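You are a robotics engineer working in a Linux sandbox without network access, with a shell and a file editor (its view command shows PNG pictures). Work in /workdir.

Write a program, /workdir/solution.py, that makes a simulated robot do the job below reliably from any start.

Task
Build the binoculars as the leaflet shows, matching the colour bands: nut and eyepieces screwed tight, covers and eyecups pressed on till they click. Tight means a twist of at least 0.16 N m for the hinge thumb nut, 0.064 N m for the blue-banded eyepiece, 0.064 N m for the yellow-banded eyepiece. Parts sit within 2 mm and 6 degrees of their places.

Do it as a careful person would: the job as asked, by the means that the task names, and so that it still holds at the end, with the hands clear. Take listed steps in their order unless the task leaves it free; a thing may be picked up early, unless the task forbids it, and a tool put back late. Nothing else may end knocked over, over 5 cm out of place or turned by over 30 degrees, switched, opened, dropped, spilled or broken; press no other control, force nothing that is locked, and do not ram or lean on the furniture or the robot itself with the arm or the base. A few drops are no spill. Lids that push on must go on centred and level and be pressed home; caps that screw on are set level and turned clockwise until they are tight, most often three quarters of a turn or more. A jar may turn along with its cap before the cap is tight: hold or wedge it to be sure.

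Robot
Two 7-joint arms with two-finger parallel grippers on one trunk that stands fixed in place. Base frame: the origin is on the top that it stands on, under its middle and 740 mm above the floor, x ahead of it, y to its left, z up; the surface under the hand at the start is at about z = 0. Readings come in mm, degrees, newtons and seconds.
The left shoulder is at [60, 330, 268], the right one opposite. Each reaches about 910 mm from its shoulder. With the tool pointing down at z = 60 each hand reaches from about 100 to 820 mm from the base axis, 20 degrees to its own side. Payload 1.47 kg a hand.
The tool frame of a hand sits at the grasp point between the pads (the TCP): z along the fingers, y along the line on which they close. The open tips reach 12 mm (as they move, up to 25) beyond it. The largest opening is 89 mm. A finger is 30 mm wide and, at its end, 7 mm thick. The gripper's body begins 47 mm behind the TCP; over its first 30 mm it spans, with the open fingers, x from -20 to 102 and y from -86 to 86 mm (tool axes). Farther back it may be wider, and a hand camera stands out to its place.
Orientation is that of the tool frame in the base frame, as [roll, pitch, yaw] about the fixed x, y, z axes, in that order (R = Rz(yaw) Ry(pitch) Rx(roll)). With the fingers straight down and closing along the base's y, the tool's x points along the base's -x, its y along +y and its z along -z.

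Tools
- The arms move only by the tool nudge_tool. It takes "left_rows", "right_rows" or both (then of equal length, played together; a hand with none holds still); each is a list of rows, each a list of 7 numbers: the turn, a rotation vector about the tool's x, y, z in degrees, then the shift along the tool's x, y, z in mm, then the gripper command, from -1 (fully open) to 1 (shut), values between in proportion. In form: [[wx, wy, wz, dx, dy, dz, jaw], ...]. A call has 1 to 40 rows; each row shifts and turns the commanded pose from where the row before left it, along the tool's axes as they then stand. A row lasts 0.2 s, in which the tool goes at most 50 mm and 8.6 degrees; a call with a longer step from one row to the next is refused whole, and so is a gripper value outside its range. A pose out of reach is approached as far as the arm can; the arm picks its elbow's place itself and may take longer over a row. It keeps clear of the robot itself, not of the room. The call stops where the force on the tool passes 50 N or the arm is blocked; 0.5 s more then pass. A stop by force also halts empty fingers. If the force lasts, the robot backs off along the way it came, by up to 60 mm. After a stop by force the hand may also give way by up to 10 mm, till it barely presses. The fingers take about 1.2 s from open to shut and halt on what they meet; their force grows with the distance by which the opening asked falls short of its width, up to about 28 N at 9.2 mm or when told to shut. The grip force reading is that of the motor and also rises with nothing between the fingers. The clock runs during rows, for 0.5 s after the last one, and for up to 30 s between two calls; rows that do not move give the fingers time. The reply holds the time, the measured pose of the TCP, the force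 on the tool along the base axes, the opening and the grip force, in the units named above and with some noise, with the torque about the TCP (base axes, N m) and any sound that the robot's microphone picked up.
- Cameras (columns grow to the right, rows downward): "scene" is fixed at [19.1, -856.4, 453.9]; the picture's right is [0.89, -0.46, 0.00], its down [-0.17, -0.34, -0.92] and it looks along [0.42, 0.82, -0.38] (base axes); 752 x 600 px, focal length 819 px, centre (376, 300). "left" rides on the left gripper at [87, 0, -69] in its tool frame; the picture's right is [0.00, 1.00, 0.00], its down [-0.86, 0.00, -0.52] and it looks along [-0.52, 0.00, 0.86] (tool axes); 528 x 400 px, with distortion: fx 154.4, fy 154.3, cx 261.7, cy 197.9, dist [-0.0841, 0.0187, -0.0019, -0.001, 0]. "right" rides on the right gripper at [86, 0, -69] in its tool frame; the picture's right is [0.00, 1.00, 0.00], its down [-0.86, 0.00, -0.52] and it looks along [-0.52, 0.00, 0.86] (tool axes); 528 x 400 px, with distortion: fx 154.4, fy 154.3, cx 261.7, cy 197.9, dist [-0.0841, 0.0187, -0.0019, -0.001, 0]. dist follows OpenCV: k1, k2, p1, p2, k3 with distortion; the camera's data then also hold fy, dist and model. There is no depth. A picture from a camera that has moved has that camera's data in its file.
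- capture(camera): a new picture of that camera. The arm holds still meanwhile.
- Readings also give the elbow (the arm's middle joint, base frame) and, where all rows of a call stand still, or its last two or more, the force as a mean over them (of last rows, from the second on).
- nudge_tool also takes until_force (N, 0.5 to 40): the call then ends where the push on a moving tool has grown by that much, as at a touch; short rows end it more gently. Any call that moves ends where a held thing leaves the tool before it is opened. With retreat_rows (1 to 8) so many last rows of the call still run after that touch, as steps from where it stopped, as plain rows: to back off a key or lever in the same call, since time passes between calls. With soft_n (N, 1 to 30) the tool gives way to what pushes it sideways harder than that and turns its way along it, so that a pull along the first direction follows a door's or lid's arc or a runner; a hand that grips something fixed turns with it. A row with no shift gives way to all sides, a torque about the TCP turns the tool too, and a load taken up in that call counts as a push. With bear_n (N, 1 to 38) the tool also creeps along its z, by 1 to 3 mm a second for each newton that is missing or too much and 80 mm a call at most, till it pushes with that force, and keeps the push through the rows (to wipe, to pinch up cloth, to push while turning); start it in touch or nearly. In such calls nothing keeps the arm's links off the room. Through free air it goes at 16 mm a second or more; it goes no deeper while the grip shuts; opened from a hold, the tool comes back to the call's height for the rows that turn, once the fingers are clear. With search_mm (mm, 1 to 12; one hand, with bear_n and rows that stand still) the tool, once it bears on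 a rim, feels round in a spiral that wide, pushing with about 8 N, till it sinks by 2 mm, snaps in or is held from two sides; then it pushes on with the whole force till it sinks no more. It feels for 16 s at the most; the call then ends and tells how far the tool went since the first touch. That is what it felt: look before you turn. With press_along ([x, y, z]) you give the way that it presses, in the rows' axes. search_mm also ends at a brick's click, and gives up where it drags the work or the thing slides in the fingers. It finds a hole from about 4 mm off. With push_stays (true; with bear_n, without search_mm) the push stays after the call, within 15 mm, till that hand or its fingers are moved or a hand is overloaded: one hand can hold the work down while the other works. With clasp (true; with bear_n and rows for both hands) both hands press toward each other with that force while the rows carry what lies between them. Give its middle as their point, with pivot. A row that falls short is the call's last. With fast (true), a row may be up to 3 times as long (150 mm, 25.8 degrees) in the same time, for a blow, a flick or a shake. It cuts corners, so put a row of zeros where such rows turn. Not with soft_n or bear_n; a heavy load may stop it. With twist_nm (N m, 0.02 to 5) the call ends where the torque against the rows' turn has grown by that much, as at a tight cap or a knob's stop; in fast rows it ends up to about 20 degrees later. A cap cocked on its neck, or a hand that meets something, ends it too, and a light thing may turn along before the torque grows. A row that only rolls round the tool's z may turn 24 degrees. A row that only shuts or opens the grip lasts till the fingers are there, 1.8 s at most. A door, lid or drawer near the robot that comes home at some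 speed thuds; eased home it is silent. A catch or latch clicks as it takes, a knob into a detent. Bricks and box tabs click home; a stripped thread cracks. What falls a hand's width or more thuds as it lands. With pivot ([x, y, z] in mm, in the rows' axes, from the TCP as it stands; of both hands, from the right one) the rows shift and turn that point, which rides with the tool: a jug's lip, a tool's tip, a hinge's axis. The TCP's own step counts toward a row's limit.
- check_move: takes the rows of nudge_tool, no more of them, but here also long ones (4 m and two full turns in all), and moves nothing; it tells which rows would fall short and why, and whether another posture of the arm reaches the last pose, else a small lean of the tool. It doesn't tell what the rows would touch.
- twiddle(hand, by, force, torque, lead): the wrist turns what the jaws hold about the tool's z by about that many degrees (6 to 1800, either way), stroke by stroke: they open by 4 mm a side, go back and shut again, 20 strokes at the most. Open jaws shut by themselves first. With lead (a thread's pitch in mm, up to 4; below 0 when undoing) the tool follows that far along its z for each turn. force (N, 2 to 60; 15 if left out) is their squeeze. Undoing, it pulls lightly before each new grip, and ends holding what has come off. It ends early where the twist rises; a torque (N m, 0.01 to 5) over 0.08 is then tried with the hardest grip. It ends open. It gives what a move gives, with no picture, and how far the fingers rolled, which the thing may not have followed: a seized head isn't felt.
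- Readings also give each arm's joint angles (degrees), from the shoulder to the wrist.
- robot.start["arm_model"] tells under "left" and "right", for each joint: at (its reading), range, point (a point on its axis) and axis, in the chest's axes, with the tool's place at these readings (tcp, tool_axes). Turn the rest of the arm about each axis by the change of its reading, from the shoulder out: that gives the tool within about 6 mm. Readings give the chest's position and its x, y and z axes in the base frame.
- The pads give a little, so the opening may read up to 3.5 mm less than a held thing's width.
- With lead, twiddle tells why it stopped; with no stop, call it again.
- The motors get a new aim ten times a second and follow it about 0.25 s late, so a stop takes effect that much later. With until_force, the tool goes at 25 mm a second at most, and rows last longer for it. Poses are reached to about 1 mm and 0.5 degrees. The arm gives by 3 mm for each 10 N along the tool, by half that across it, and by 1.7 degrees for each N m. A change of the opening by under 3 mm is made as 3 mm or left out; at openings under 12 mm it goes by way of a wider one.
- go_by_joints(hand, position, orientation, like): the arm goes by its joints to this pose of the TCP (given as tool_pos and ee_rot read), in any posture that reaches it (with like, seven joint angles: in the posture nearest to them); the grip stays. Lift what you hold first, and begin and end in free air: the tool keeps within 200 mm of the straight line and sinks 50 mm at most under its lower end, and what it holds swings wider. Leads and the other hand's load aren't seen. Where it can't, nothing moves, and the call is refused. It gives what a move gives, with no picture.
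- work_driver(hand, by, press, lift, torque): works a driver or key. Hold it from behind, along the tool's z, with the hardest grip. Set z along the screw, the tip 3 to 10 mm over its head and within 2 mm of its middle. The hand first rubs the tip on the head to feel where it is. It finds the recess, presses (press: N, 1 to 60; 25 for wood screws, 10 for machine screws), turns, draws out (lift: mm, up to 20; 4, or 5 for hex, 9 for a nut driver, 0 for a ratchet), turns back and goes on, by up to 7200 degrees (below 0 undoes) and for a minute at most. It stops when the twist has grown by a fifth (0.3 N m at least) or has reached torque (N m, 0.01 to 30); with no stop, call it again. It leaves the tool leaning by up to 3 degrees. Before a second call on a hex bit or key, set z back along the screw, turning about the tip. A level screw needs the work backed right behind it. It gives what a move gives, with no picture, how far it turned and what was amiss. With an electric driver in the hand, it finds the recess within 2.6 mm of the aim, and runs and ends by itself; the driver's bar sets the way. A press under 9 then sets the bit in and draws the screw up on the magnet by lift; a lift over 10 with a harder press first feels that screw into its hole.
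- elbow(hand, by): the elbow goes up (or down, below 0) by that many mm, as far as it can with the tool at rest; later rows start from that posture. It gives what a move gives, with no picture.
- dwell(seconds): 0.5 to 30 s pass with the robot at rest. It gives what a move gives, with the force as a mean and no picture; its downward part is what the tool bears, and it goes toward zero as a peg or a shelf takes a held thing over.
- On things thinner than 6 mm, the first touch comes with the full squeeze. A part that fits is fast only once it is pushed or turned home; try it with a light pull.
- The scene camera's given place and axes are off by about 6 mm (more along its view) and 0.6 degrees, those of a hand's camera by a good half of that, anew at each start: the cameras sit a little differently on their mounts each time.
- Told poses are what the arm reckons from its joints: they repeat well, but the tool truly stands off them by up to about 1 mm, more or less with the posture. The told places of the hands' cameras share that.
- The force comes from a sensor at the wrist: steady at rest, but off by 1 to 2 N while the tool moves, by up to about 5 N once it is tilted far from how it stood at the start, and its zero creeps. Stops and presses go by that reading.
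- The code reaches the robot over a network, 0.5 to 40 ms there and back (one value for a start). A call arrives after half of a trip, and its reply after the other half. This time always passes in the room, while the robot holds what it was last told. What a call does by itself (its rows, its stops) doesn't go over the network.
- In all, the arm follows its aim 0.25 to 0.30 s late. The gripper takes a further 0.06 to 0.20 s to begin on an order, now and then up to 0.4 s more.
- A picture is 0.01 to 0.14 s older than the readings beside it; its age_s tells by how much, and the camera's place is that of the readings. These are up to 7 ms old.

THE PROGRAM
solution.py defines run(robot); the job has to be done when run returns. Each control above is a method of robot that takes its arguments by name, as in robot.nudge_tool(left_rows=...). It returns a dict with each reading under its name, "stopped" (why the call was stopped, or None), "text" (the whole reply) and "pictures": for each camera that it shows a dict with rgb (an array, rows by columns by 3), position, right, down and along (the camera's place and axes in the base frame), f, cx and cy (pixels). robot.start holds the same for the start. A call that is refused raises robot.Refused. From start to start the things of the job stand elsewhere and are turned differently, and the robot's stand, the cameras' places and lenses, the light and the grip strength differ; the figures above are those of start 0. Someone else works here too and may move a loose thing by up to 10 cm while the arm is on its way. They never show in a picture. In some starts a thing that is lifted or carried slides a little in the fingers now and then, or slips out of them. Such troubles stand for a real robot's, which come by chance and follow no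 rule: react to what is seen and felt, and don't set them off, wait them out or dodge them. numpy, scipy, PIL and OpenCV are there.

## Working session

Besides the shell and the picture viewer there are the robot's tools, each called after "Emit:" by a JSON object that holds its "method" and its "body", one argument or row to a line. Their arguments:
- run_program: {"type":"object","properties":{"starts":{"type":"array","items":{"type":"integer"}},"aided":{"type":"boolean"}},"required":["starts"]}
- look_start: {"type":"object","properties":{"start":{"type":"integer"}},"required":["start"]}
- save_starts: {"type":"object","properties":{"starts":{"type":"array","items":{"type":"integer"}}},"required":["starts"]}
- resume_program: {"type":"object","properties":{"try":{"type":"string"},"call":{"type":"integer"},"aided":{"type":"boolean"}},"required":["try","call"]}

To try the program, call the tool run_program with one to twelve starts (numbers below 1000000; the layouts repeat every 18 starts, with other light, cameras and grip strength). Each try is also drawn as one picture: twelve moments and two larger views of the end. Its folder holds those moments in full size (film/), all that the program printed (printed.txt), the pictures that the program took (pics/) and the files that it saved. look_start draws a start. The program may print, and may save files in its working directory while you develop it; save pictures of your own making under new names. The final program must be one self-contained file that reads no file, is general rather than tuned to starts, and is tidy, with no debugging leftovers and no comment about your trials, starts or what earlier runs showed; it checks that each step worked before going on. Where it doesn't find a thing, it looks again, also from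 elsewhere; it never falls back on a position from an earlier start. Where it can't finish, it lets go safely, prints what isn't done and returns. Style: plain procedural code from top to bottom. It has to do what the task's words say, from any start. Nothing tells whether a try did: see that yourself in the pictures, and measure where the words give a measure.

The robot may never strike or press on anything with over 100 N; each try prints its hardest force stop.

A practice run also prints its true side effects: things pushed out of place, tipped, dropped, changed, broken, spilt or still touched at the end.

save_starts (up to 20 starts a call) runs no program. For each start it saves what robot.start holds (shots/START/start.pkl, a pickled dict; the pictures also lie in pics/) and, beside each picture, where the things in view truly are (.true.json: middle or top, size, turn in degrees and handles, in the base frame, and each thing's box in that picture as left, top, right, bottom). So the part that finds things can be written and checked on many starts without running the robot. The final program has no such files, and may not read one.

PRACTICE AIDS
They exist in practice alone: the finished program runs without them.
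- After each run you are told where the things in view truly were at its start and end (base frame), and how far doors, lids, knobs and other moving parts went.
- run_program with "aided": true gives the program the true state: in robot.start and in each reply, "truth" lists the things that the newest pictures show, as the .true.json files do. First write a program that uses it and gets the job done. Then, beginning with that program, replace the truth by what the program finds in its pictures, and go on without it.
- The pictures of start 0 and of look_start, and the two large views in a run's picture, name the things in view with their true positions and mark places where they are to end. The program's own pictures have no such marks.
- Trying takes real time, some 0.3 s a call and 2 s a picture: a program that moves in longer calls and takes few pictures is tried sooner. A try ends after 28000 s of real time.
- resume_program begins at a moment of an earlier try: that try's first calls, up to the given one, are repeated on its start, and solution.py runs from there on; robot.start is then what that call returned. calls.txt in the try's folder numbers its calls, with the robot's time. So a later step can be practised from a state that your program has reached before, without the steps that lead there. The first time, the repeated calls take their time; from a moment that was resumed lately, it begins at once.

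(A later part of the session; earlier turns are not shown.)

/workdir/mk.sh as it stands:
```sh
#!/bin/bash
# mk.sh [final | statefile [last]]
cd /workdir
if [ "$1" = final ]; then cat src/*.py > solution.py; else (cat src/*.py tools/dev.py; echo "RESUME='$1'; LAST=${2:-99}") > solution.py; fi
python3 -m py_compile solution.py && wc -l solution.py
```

```bash
cd /workdir; cat src/i_fit.py src/d_parts.py; cat tools/dev.py
```

```text
# ---------------------------------------------------------------- fitting the parts

# In the leaflet's order: the kind, where its foot comes to rest by the hinge pin, and the height at which it enters.
STEPS = [("collar", (0, 0, 72), 105), ("red ring", (0, 0, 86), 105), ("nut", (0, 0, 103.3), 105),
         ("mounted prism", (-1.2, 35.8, 63), 89), ("mounted prism", (-1.2, -35.8, 63), 89),
         ("bare prism", (9, 45.8, 83), 88), ("bare prism", (9, -45.8, 83), 88),
         ("blue cover", (0, 46, 59.2), 104), ("yellow cover", (0, -46, 59.2), 104),
         ("blue eyepiece", (-11, 36, 123), 129), ("yellow eyepiece", (-11, -36, 123), 129),
         ("dioptre ring", (-11, 36, 129), 146), ("dioptre ring", (-11, -36, 129), 146),
         ("eyecup", (-11, 36, 141), 146), ("eyecup", (-11, -36, 141), 146)]
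# How far above its seat a part may seem to rest, having slid in the fingers, without being caught on a rim.
SLACK = {"collar": 12, "red ring": 12, "nut": 1.1, "mounted prism": 3.8, "bare prism": 1.7, "blue cover": 3, "yellow cover": 3,
         "blue eyepiece": 4, "yellow eyepiece": 4, "dioptre ring": 5, "eyecup": 1.8}
SEARCH = [np.zeros(3)] + [radius * toward(angle) for radius, count in ((0.9, 6), (1.8, 10)) for angle in np.arange(count) * 360 / count]


def seat_point(hand, seat):
    place, turn = state["pin"][hand]
    return place + about("z", turn) @ seat


def feel_in(grip, position, axes, depth):
    """Lowers the held part into its seat; where it catches on a rim, lifts it clear and tries beside."""
    hand, slack = grip["hand"], SLACK[grip["part"]["kind"]]
    if feel_to(hand, position + (depth + 4) * UP, axes):
        return False
    for offset, next_offset in zip(SEARCH, SEARCH[1:] + SEARCH[:1]):
        touched = feel_to(hand, position + offset - 4 * UP, axes, step=1, force=2.5)
        height = tool_pose(hand)[0][2] - position[2]
        if not holds(grip) or not slack < height < depth + 5:
            return touched and holds(grip) and height < slack
        lifted = position + max(height + 2.5, 9) * UP
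        if feel_to(hand, lifted + offset, axes, step=1.5, force=2.5):
            return False
        follow(hand, [(lifted + next_offset, axes)], rest=1)
    return False


def give_way(hand, seat, zero):
    """The sideways shift, in the tool's axes, that eases the tilting load on the cover's catch under a seat."""
    load, (position, axes) = wrench(hand) - zero, tool_pose(hand)
    lever = position - seat_point(hand, [0, 46 * np.sign(seat[1]), 58])
    sideways = np.cross(1000 * load[3:] + np.cross(lever, load[:3]), UP) / lever[2]
    return axes.T @ np.clip(sideways / 3.3, -1, 1)


def tighten(hand, tight, zero):
    """Turns on in small steps while the twist stays up; tells whether it came well over what counts as tight."""
    twists = []
    while len(twists) < 4 or len(twists) < 12 and twists[-1] > 0.6 * tight:
        nudge(hand, [[0, 0, 2, 0, 0, 0]])
        twists.append((wrench(hand) - zero)[5])
        if twists[-1] > tight + max(0.4 * tight, 0.035):
            return True
    return np.mean(twists[-4:]) > tight + 0.02


def screw_tight(grip, seat, zero):
    """Turns the held part clockwise stroke by stroke, following it down its thread; tells whether it came tight."""
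    hand, (lead, travel_in, step, tight) = grip["hand"], THREADS[grip["part"]["kind"]]
    start, rolled = tool_pose(hand)[0], 0.0
    for _ in range(45):
        room = reading(hand, "joint angles")[6] * SIDE[hand] + ROLL_RANGE
        if room < 30:
            set_gap(hand, grip["width"] + 9)
            nudge(hand, [[0, 0, -(2 * ROLL_RANGE - room) / 13, 0, 0, 0]] * 13)
            follow(hand, [(start - min(lead * rolled / 360, travel_in) * UP, attitude(angles_of(tool_pose(hand)[1])[0]))])
            zero = wrench(hand)
            if not close_on(grip):
                return False
            continue
        depths = np.minimum(lead * (rolled + step * np.arange(min(int(room / step), 12) + 1)) / 360, travel_in)
        rows = [np.r_[0, 0, 0, give_way(hand, seat, zero)]] + [[0, 0, step, 0, 0, sink] for sink in np.diff(depths)]
        resisted = nudge(hand, rows, twist_nm=max(tight / 2, 0.05))
        rolled += room - reading(hand, "joint angles")[6] * SIDE[hand] - ROLL_RANGE
        if (resisted or (wrench(hand) - zero)[5] > tight) and tighten(hand, tight, zero):
            return True
    return False


def push(hand, seat, force, clicks):
    """Pushes down in stages, up to a force or till so many catches have taken, and eases off the way it came."""
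    zero, shifts = wrench(hand), []
    while len(shifts) < 24 and (wrench(hand) - zero)[2] < force and state["clicks"] < clicks:
        down = min(2.0, (force + 2 - (wrench(hand) - zero)[2]) / 3.3)
        shifts.append(np.r_[0, 0, 0, give_way(hand, seat, zero) + [0, 0, down]])
        nudge(hand, [shifts[-1] / 2] * 2)
    if shifts:
        nudge(hand, [-0.8 * shift for shift in shifts[::-1]])
        state["aim"][hand] = tool_pose(hand)


def touch_top(hand, point, headings, gap):
    """Rests the finger tips on the top of a fitted part; gives how much higher than the point that is."""
    position = point + tip_reach(gap) * UP
    axes = attitude(min(headings, key=lambda heading: easy_posture(hand, position, attitude(heading))[1]
                        + abs(wrap(heading - angles_of(tool_pose(hand)[1])[0])) / 360))
    set_gap(hand, gap)
    way = empty_way(hand, position, axes)
    if reachable(hand, way) and not follow(hand, way) and not feel_to(hand, position + 5 * UP, axes, step=3):
        feel_to(hand, position - 6 * UP, axes, step=1, force=2.5)
    return tool_pose(hand)[0][2] - position[2]


def back_off(hand):
    position, axes = tool_pose(hand)
    for _ in range(2):
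        if not follow(hand, [(position + 3 * UP, axes), (position + 45 * UP, axes)], step=15):
            break


def has_catch(kind):
    return "cover" in kind or kind == "eyecup"


def press_home(hand, kind, seat, clicks):
    """Presses a cover or an eyecup down with the finger tips."""
    side = np.sign(seat[1])
    top, headings, gap = (52, (41 * side, 221 * side), 45) if "cover" in kind else (18, (90, -90), 24)
    if abs(touch_top(hand, seat_point(hand, seat) + top * UP, headings, gap)) < 4:
        push(hand, seat, 40, clicks)
    back_off(hand)


def fasten(grip, seat, zero, clicks):
    """Screws or presses a seated part home as its kind needs, and leaves it; tells whether that worked."""
    hand, kind = grip["hand"], grip["part"]["kind"]
    if kind in THREADS:
        if not screw_tight(grip, seat, zero):
            return False
        let_go(grip)
        height = touch_top(hand, seat_point(hand, seat) + (SIZES[kind][2] - THREADS[kind][1]) * UP, range(0, 360, 30), 14)
        back_off(hand)
        return height < 2.5
    if has_catch(kind):
        push(hand, seat, 18 if "cover" in kind else 5, clicks)
    let_go(grip)
    for _ in range(3):
        if state["clicks"] < clicks:
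            press_home(hand, kind, seat, clicks)
    return state["clicks"] >= clicks


def take_back(grip, position, axes):
    """Grips a doubtful part again and pulls lightly: a loose one comes off, and one that is fast is left."""
    hand = grip["hand"]
    if not holds(grip):
        set_gap(hand, grip["gap"])
        if not follow(hand, empty_way(hand, position, axes)) and not feel_to(hand, position + 2 * UP, axes, step=3):
            close_on(grip)
    fast = holds(grip) and feel_to(hand, position + 15 * UP, axes, step=1, force=2.5)
    if fast or not holds(grip):
        let_go(grip)
    return fast


def fit_held(grip, seat, entry):
    """Brings the held part to its seat and fastens it there; tells whether that worked."""
    hand, kind = grip["hand"], grip["part"]["kind"]
    for _, axes in seat_attitudes(hand, kind, grip["spec"], seat):
        position = seat_point(hand, seat) - axes @ grip["held"][0]
        if holds(grip) and carry_over(grip, position, axes) and holds(grip):
            break
    else:
        return False
    zero, clicks = wrench(hand), state["clicks"] + has_catch(kind)
    seated = feel_in(grip, position, axes, entry - seat[2])
    position = tool_pose(hand)[0]
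    if seated and fasten(grip, seat, zero, clicks):
        return True
    return (seated or holds(grip)) and all(take_back(grip, position, axes) for _ in range(2)) and kind not in THREADS


def do_step(kind, seat, entry):
    """Fits a part of this kind, shoving, moving or turning it first where needed; tells whether it is in place."""
    failed, looks, changes = [], 0, 0
    for _ in range(26):
        grip = choose_grip(kind, seat, failed)
        seen = grip is not None and look_at(grip)
        changes = changes + 1 if seen and outdated(grip) else 0
        if changes in (1, 2):
            continue
        known = False
        if seen and not changes and grip["purpose"] == "shove":
            known = grip["moved"] = shove(grip)
        elif seen and not changes and take(grip):
            if grip["purpose"] == "seat" and fit_held(grip, seat, entry):
                state["parts"] = [part for part in state["parts"] if part is not grip["part"]]
                sunk = THREADS[kind][1] if kind in THREADS else 0
                state["fitted"].append({"kind": kind, "place": state["body"] + seat - sunk * UP, "pitch": STANDING, "roll": 0,
                                        "heading": 90 * (kind == "bare prism"), "hand": grip["hand"]})
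                return True
            known = loaded(grip) and put_down(grip, seat)
        if grip and not (known and grip["moved"] and grip["purpose"] != "seat"):
            failed.append(grip)
        if not known:
            looks, changes = looks + 1, 0
            if looks > 7:
                break
            take_stock(look_round(looks))
    return False


def all_catches_hold():
    """Where a catch was heard to spring open, presses on the eyecups, and so on the covers under them, once more."""
    catches = sum(has_catch(kind) for kind, _, _ in STEPS)
    for part, (kind, seat, _) in list(zip(state["fitted"], STEPS))[::-1] * 2:
        if kind == "eyecup" and state["clicks"] < catches and make_ready(part["hand"]):
            press_home(part["hand"], kind, np.array(seat), catches)
    return state["clicks"] >= catches


def run(robot):
    state.update(robot=robot, reply=robot.start, jaw=dict.fromkeys(SIDE, -1.0), mount_error=dict.fromkeys(SIDE, np.zeros(6)),
                 body=np.zeros(3), pin={}, parts=[], fitted=[], misses=[], spots=[], clicks=0,
                 furniture=np.clip(2.4 * (MAP[..., 0] - 390), 140, 272))
    state.update(aim={hand: tool_pose(hand) for hand in SIDE}, mount={hand: nominal_mount(hand) for hand in SIDE})
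    if get_bearings():
        for kind, seat, entry in STEPS:
            if not do_step(kind, np.array(seat, float), entry):
                break
    missing = [kind + " not fitted" for kind, _, _ in STEPS[len(state["fitted"]):]]
    if not missing and not all_catches_hold():
        missing = ["a cover or an eyecup not heard to click"]
    for hand in nearest_hand_first():
        park(hand)
    print("Not done: " + ", ".join(missing) if missing else "The binoculars are built.")


# ---------------------------------------------------------------- the parts

# Length, width and height of each kind as it stands in the binoculars, its origin in the middle of its foot.
SIZES = {
    "collar": (18, 18, 14), "red ring": (28, 28, 10), "nut": (24, 24, 14),
    "mounted prism": (42, 22, 20), "bare prism": (42, 20, 20),
    "blue cover": (59, 58, 71), "yellow cover": (59, 58, 71),
    "blue eyepiece": (24, 24, 36), "yellow eyepiece": (24, 24, 36),
    "dioptre ring": (34, 34, 9), "eyecup": (35, 35, 18),
}
# For what is screwed on: travel per turn, travel in all, degrees per row and the twist that counts as tight.
THREADS = {"nut": (1.2, 7.3, 12, 0.16), "blue eyepiece": (9, 13, 4, 0.064), "yellow eyepiece": (9, 13, 4, 0.064)}
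# How far a part's top is pitched toward its heading: upright, on its side, or a cover on its neck and an edge.
STANDING, LYING, TIPPED = 0, 90, 140


def circle(radius, z, x=0.0, y=0.0):
    angles = np.linspace(0, 2 * np.pi, 32, endpoint=False)
    return np.c_[x + radius * np.cos(angles), y + radius * np.sin(angles), np.full(32, z)]


def drum(radius, z0, z1, x=0.0, y=0.0):
    return np.vstack([circle(radius, z0, x, y), circle(radius, z1, x, y)])


def cover_solids(side):
    posts = [np.vstack([drum(6, 2, 49.5, x, y), circle(4.5, 51, x, y)]) for x in (-23, 23) for y in (-22.5, 22.5)]
    return [np.vstack(posts), drum(15.3, 51, 71, -10.9, -10.2 * side)]


def prism_side(y):
    return np.vstack([corners(-21, 21, y, y, 0, 2), corners(-3, 3, y, y, 20, 20)])


EYEPIECE = [drum(10.4, 0, 6), drum(11.2, 6, 20), drum(11.9, 20, 36)]
# What shows of each part is the outline of some convex solids, and rims: loops that may lie within it.
SOLIDS = {
    "collar": [drum(9, 0, 14)], "red ring": [drum(14, 0, 10)], "nut": [np.vstack([circle(11.8, 12), circle(10.7, 14)])],
    "mounted prism": [corners(-21, 21, -11, 11, 0, 20)], "bare prism": [prism_side(10.2)],
    "blue cover": cover_solids(1), "yellow cover": cover_solids(-1),
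    "blue eyepiece": EYEPIECE, "yellow eyepiece": EYEPIECE,
    "dioptre ring": [drum(17, 0, 9)], "eyecup": [drum(17.1, 0, 18)],
}
RIMS = {"collar": [circle(4.6, 14)], "red ring": [circle(4.6, 10)], "dioptre ring": [circle(12.8, 9)],
        "bare prism": [prism_side(-10.2)]}


def is_round(part):
    return part["pitch"] == STANDING and SIZES[part["kind"]][0] == SIZES[part["kind"]][1]


@functools.cache
def bounds(kind, pitch, roll):
    """Opposite corners of the box round a part that is rolled about its own axis and then pitched."""
    length, width, height = SIZES[kind]
    points = np.vstack(SOLIDS[kind]) if pitch else corners(-length / 2, length / 2, -width / 2, width / 2, 0, height)
    points = points @ about("zy", [roll, pitch]).T
    return points.min(0), points.max(0)


def extent(part):
    """A part's size on the table: along its heading, across it and upward."""
    low, high = bounds(part["kind"], part["pitch"], part["roll"])
    return high - low


def part_pose(part):
    """Origin and axes of a part on the table."""
    middle = bounds(part["kind"], part["pitch"], part["roll"])[0] + extent(part) * [0.5, 0.5, 0]
    turn = about("z", part["heading"])
    return part["place"] - turn @ middle, turn @ about("zy", [part["roll"], part["pitch"]])


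def outside(shape, points):
    """How far the points lie outside a disc (a radius) or a rectangle (x0, x1, y0, y1)."""
    x, y = points[..., 0], points[..., 1]
    if np.isscalar(shape):
        return np.hypot(x, y) - shape
    return np.max([shape[0] - x, x - shape[1], shape[2] - y, y - shape[3]], axis=0)


def footprint(part, points):
    length, width, _ = extent(part)
    shape = length / 2 if is_round(part) else (-length / 2, length / 2, -width / 2, width / 2)
    return outside(shape, (points - part["place"]) @ about("z", part["heading"]))


# ---- development hooks
import pickle, sys, time, traceback
np.set_printoptions(precision=1, suppress=True, linewidth=200)
LOG = open('log.txt', 'w', buffering=1); KEPT = []; CALLS = [0]
def note(*a): print(*a, file=LOG)
def slim(o):
    if isinstance(o, dict): return {k: (v.astype(np.uint8) if k == 'rgb' else slim(v)) for k, v in o.items() if k not in ('slopes', 'open', 'view', 'tones')}
    if isinstance(o, (list, tuple)): return [slim(v) for v in o]
    return o.copy() if isinstance(o, np.ndarray) else o
def brief(o):
    if isinstance(o, dict) and 'spec' in o: return f"<{o['hand']} {o['purpose']} {o['part']['kind']} {o['part']['place'][:2]} {o['part']['heading']:.0f} spec{np.array(o['spec'])} c{o['cost']:.1f}" + (f" held{o['held'][0]}" if 'held' in o else '') + '>'
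    if isinstance(o, dict) and 'kind' in o: return f"<{o['kind']} {o['place'][:2]} {o['heading']:.0f} fit{o.get('fit',0):.2f} sup{o.get('support',0):.2f}{' p%d r%d' % (o['pitch'], o['roll']) if o['pitch'] else ''}>"
    if isinstance(o, np.ndarray): return str(o) if o.size < 4 else str(np.array(angles_of(o))) if o.shape == (3, 3) else '..'
    if isinstance(o, list): return f'[{len(o)}]'
    if isinstance(o, tuple): return '(' + ' '.join(map(brief, o)) + ')'
    if isinstance(o, float): return f'{o:.2f}'
    return str(o)[:40]
_command = command
def command(name, **k):
    r = _command(name, **k); CALLS[0] += 1; state['last'] = r
    if r.get('clock', 0) > 2900 and not RESUME: raise TimeoutError('dev time cap')
    if name in ('capture', 'check_move') and 'heard' in r.get('text', ''): note('      HEARD in', name, [l for l in r['text'].split('\n') if 'heard' in l])
    if name == 'capture':
        T = r.get('truth') or []
        for t in T: state.setdefault('truth', {})[t['name'] + str(round(t['centre'][0] / 30)) + str(round(t['centre'][1] / 30))] = t
        return r
    h = k.get('hand') or ('left' if 'left_rows' in k else 'right')
    if name == 'check_move':
        if h + ' hand would fall short' in r: note('      SHORT', h, str(r[h + ' hand would fall short'])[:200])
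        return r
    rows = k.get(h + '_rows', []); snd = [l[:80] for l in r['text'].split('\n') if l.startswith('heard')]
    note(f"      {CALLS[0]} {r['clock']:.0f}s {h[0]} {name[:5]}{len(rows)}", *[f'{a[:5]}={v:.2f}' for a, v in k.items() if isinstance(v, (int, float))], np.array(r[h + '_tool_pos']), np.array(angles_of(tool_pose(h)[1])), 'F', np.array(r[h + '_wrist_force']), 'M', r[h + '_moment'], 'gap', r[h + '_finger_gap'], *(['q', np.round(r[h + '_joint angles']).astype(int)] if len(rows) > 7 and len(k) == 1 or not rows else []), ('STOP ' + r['stopped'][:70]) if r['stopped'] else '', *snd)
    return r
_take_view = take_view
def take_view(hand):
    v = _take_view(hand); f = sys._getframe(1); f = f.f_back if f.f_code.co_name == 'close_view' else f; grip = f.f_locals.get('grip')
    v['tag'] = f.f_locals.get('tag', f.f_code.co_name); v['truth'] = state['last'].get('truth'); v['call'] = CALLS[0]; v['step'] = len(state['fitted'])
    k = slim(v); k['grip'] = slim(grip); k['pin'] = slim(state['pin']); k['parts'] = slim(state['parts'])
    if hand in state['pin']: aim(k)
    pickle.dump(k, open(f'view{CALLS[0]:04d}.pkl', 'wb'))
    if grip and v['truth']:
        near = min(v['truth'], key=lambda t: np.linalg.norm(np.array(t['centre']) - (tool_pose(hand)[0] + 15 * tool_pose(hand)[1][:, 2] if 'held' in grip else grip['part']['place'])))
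        note('     truth', v['tag'], near['name'], near['centre'], near['yaw'], near['tilt'], 'in tool', (np.array(near['centre']) - tool_pose(hand)[0]) @ tool_pose(hand)[1])
    return v
def traced(name):
    f = globals()[name]
    def g(*a, **k):
        t = time.process_time(); r = f(*a, **k)
        note(f"@{CALLS[0]} {state['reply']['clock']:.0f}s", name, *map(brief, a), '->', brief(r), f'cpu{time.process_time()-t:.0f}')
        if name == 'look_at': note('     looked', brief(a[0]['part']))
        if name == 'take_stock': note(*['\n   ' + brief(p) for p in state['parts']])
        if name == 'calibrate': note('   ', state['mount_error'][a[0]], state['pin'][a[0]])
        if name in ('do_step', 'get_bearings', 'put_down'): pickle.dump(slim({k: v for k, v in state.items() if k not in ('robot', 'reply', 'last')}), open(f'state{CALLS[0]:04d}.pk', 'wb'))
        return r
    globals()[name] = g
def peek(name, after):
    f = globals()[name]
    def g(grip, *a):
        if not after and holds(grip) and AIDED[0]: _peek(grip, name)
        r = f(grip, *a)
        if after and AIDED[0]: _peek(dict(grip, held=r), name)
        return r
    globals()[name] = g
def _peek(grip, tag): take_view(grip['hand'])
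AIDED = [False]
peek('seat_in_hand', 1); peek('feel_in', 0); peek('let_go', 0)
for _n in 'calibrate take_stock get_bearings choose_grip look_at take put_down shove get_clear press_home feel_in screw_tight push touch_top fasten take_back do_step'.split():
    if _n in globals(): traced(_n)
_measure = measure
def measure(part, views, *a):
    r = _measure(part, views, *a)
    if sys._getframe(1).f_code.co_name == 'take': note('     measured', brief(r))
    return r
_run = run
def run(robot):
    AIDED[0] = 'truth' in robot.start
    try:
        if RESUME:
            state.update(misses=[], spots=[], clicks=0); state.update(pickle.load(open(RESUME, 'rb')), robot=robot, reply=robot.start); [p.update(pitch=90 * p['lying'], roll=(p.get('roll', 0) + 270) % 360 * p['lying'], hand='left') for p in state['parts'] + state['fitted'] if 'pitch' not in p]; CALLS[0] = int(RESUME[-7:-3]); state['aim'] = {h: tool_pose(h) for h in SIDE}
            for kind, seat, entry in STEPS[len(state['fitted']):LAST]:
                if not do_step(kind, np.array(seat, float), entry): print('FAILED', kind); break
        else:
            del STEPS[99:]; _run(robot)
    except Exception:
        note(traceback.format_exc()); print(traceback.format_exc()[-600:])
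```

```bash
cd /workdir/tools; cat plan2.py; timeout 500 python3 plan2.py 2>&1 | cut -c1-260 | tail -40
```

```text
from db import *; import time,sys
from multiprocessing import Pool
def one(L):
    s=lib(); F=pickle.load(open('/workdir/v/found2.pkl','rb'))[L]
    parts=[dict(p,pitch=90*p['lying'],roll=(p['roll']+270)%360*p['lying']) if 'lying' in p else p for p in F[2]]
    s.state.update(body=F[0],leaflet=F[1],parts=parts,furniture=F[3],fitted=[],pin={h:(F[0],0.) for h in s.SIDE})
    out=[]
    for kind,seat,_ in s.STEPS:
        seat=np.array(seat,float); t=time.process_time(); gen=s.grips_in_order(kind,seat,[]); g=next(gen,None); t=time.process_time()-t
        if g is None: out.append(f'{L} {kind} NONE'); p=[p for p in s.state['parts'] if p['kind']==kind][0]
        else:
            p=g['part']
            if g['cost']>2.75 or 1.5<g['cost']<2.2: out.append(f"{L} {kind} {p['place'][:2].round()} h{p['heading']%360:.0f}: {g['hand'][0]} {g['purpose']} {g['spec']} c{g['cost']:.1f} {g.get('stroke','')} room{s.robot_room(g['hand'],g['position'],g['axes']):.0f} {t:.0f}s".replace('np.float64',''))
        s.state['parts']=[q for q in s.state['parts'] if q is not p]
        s.state['fitted'].append({"kind": kind, "place": F[0]+seat-(s.THREADS[kind][1] if kind in s.THREADS else 0)*s.UP,"pitch":0,"roll":0,"heading":90*(kind=="bare prism")})
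    return out
if __name__=='__main__':
    with Pool(8) as P:
        for o in P.map(one,range(18)):
            for l in o: print(l)
0 eyecup [108. 204.] h0: r move (300, -15, 0, (9.0), 0) c2.9  room27 1s
1 bare prism [ 489. -194.] h58: r move (180, -15, 0, 5, 0) c2.8  room286 0s
1 dioptre ring [ 182. -310.] h0: l move (330, -15, 0, 1.5, 0) c3.2  room76 0s
1 eyecup [398. -38.] h0: r move (0, -15, 0, (9.0), 0) c3.0  room337 1s
2 bare prism [454. -58.] h118: r move (0, 0, -12, 5, 0) c2.9  room306 0s
2 yellow eyepiece [ 415. -149.] h173: r move (180, 0, 12, 1.5, 0) c3.0  room253 0s
2 eyecup [ 265. -417.] h0: l move (300, 15, 0, (9.0), 0) c2.9  room88 2s
3 bare prism [243. -23.] h99: l move (180, 0, 12, 5, 0) c3.3  room153 0s
3 blue eyepiece [176. 346.] h53: r move (0, -15, 12, 1.5, 0) c3.4  room87 2s
3 dioptre ring [313. -74.] h0: l move (270, -30, 0, 1.5, 0) c3.1  room149 0s
4 blue eyepiece [ 386. -186.] h195: r move (90, -15, 0, (11.900000000000002), 0) c2.8  room229 0s
4 dioptre ring [238. -11.] h0: l move (180, -15, 0, 1.5, 0) c3.1  room166 1s
4 dioptre ring [162. 274.] h0: r move (0, -30, 0, 1.5, 0) c3.3  room78 0s
5 bare prism [461. -31.] h21: l move (180, 0, -12, 5, 0) c3.3  room314 0s
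5 yellow cover [ 230. -428.] h196: l move (0, 0, 12, 30, 0) c3.1  room80 1s
6 blue cover [ 76. 176.] h241: r move (0, -15, 0, 15, 0) c2.8  room32 0s
6 dioptre ring [188.  60.] h0: r shove (90, -15, 0, 2, 90) c3.5 45 room129 3s
7 bare prism [96. 28.] h148: l move (0, 15, 0, 5, 0) c3.0  room163 0s
7 blue cover [200. 356.] h229: r move (180, 0, 0, 30, 0) c2.8  room56 0s
8 red ring [228. -16.] h0: l move (270, 0, 0, 1.5, 7) c3.0  room181 0s
8 blue eyepiece [285.  13.] h105: r move (270, -15, 0, (11.900000000000002), 0) c3.8  room239 0s
9 red ring [ 194. -330.] h0: l move (330, -15, 0, 1.5, 0) c2.9  room90 0s
9 blue cover [188. 273.] h190: r move (180, -15, 0, 30, 0) c2.8  room57 0s
10 bare prism [ 493. -209.] h94: r move (0, 0, -12, 5, 0) c3.2  room278 0s
10 dioptre ring [247. -93.] h0: l move (180, -30, 0, 1.5, 0) c3.5  room71 3s
11 bare prism [ 228. -457.] h310: r move (0, -30, 0, 5, 0) c3.0  room143 1s
12 bare prism [189. 262.] h160: r seat (180, 0, 0, 7, 0) c1.8  room17 0s
13 blue eyepiece [580. 266.] h170: l move (270, -15, 0, (11.900000000000002), 0) c3.1  room397 0s
13 dioptre ring [286. 171.] h0: r shove (270, -30, 0, 2, 180) c3.3 45 room148 4s
13 eyecup [258. 370.] h0: r move (90, 0, 0, (9.0), -7) c2.9  room110 2s
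14 collar [390. 149.] h0: l move (30, 0, 0, (7.0), 7) c3.0  room256 1s
14 bare prism [377. 102.] h95: l shove (270, 0, 0, 11, 90) c3.5 80 room286 2s
15 mounted prism [190.  62.] h143: r move (180, 15, 0, (10.0), -7) c3.4  room64 3s
15 bare prism [339.  92.] h42: l move (0, 0, 12, 5, 7) c3.5  room265 1s
15 dioptre ring [114. 253.] h0: r move (300, -30, 0, 1.5, 7) c4.2  room47 2s
16 bare prism [239. 231.] h176: r move (0, 0, 12, 5, 0) c3.3  room73 0s
16 blue cover [ 99. 209.] h155: r move (180, -15, 0, 15, 7) c3.4  room20 3s
16 blue eyepiece [185. 367.] h119: l move (270, -30, 0, (11.900000000000002), 0) c3.8  room68 2s
16 dioptre ring [264. -17.] h0: l shove (270, -30, 0, 2, 0) c3.3 80 room94 3s
17 yellow cover [ 315. -332.] h248: r turn (0, -30, 0, 13, -3) c1.6  room121 0s
```

```bash
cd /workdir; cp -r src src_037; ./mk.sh
```

```text
1652 solution.py
```

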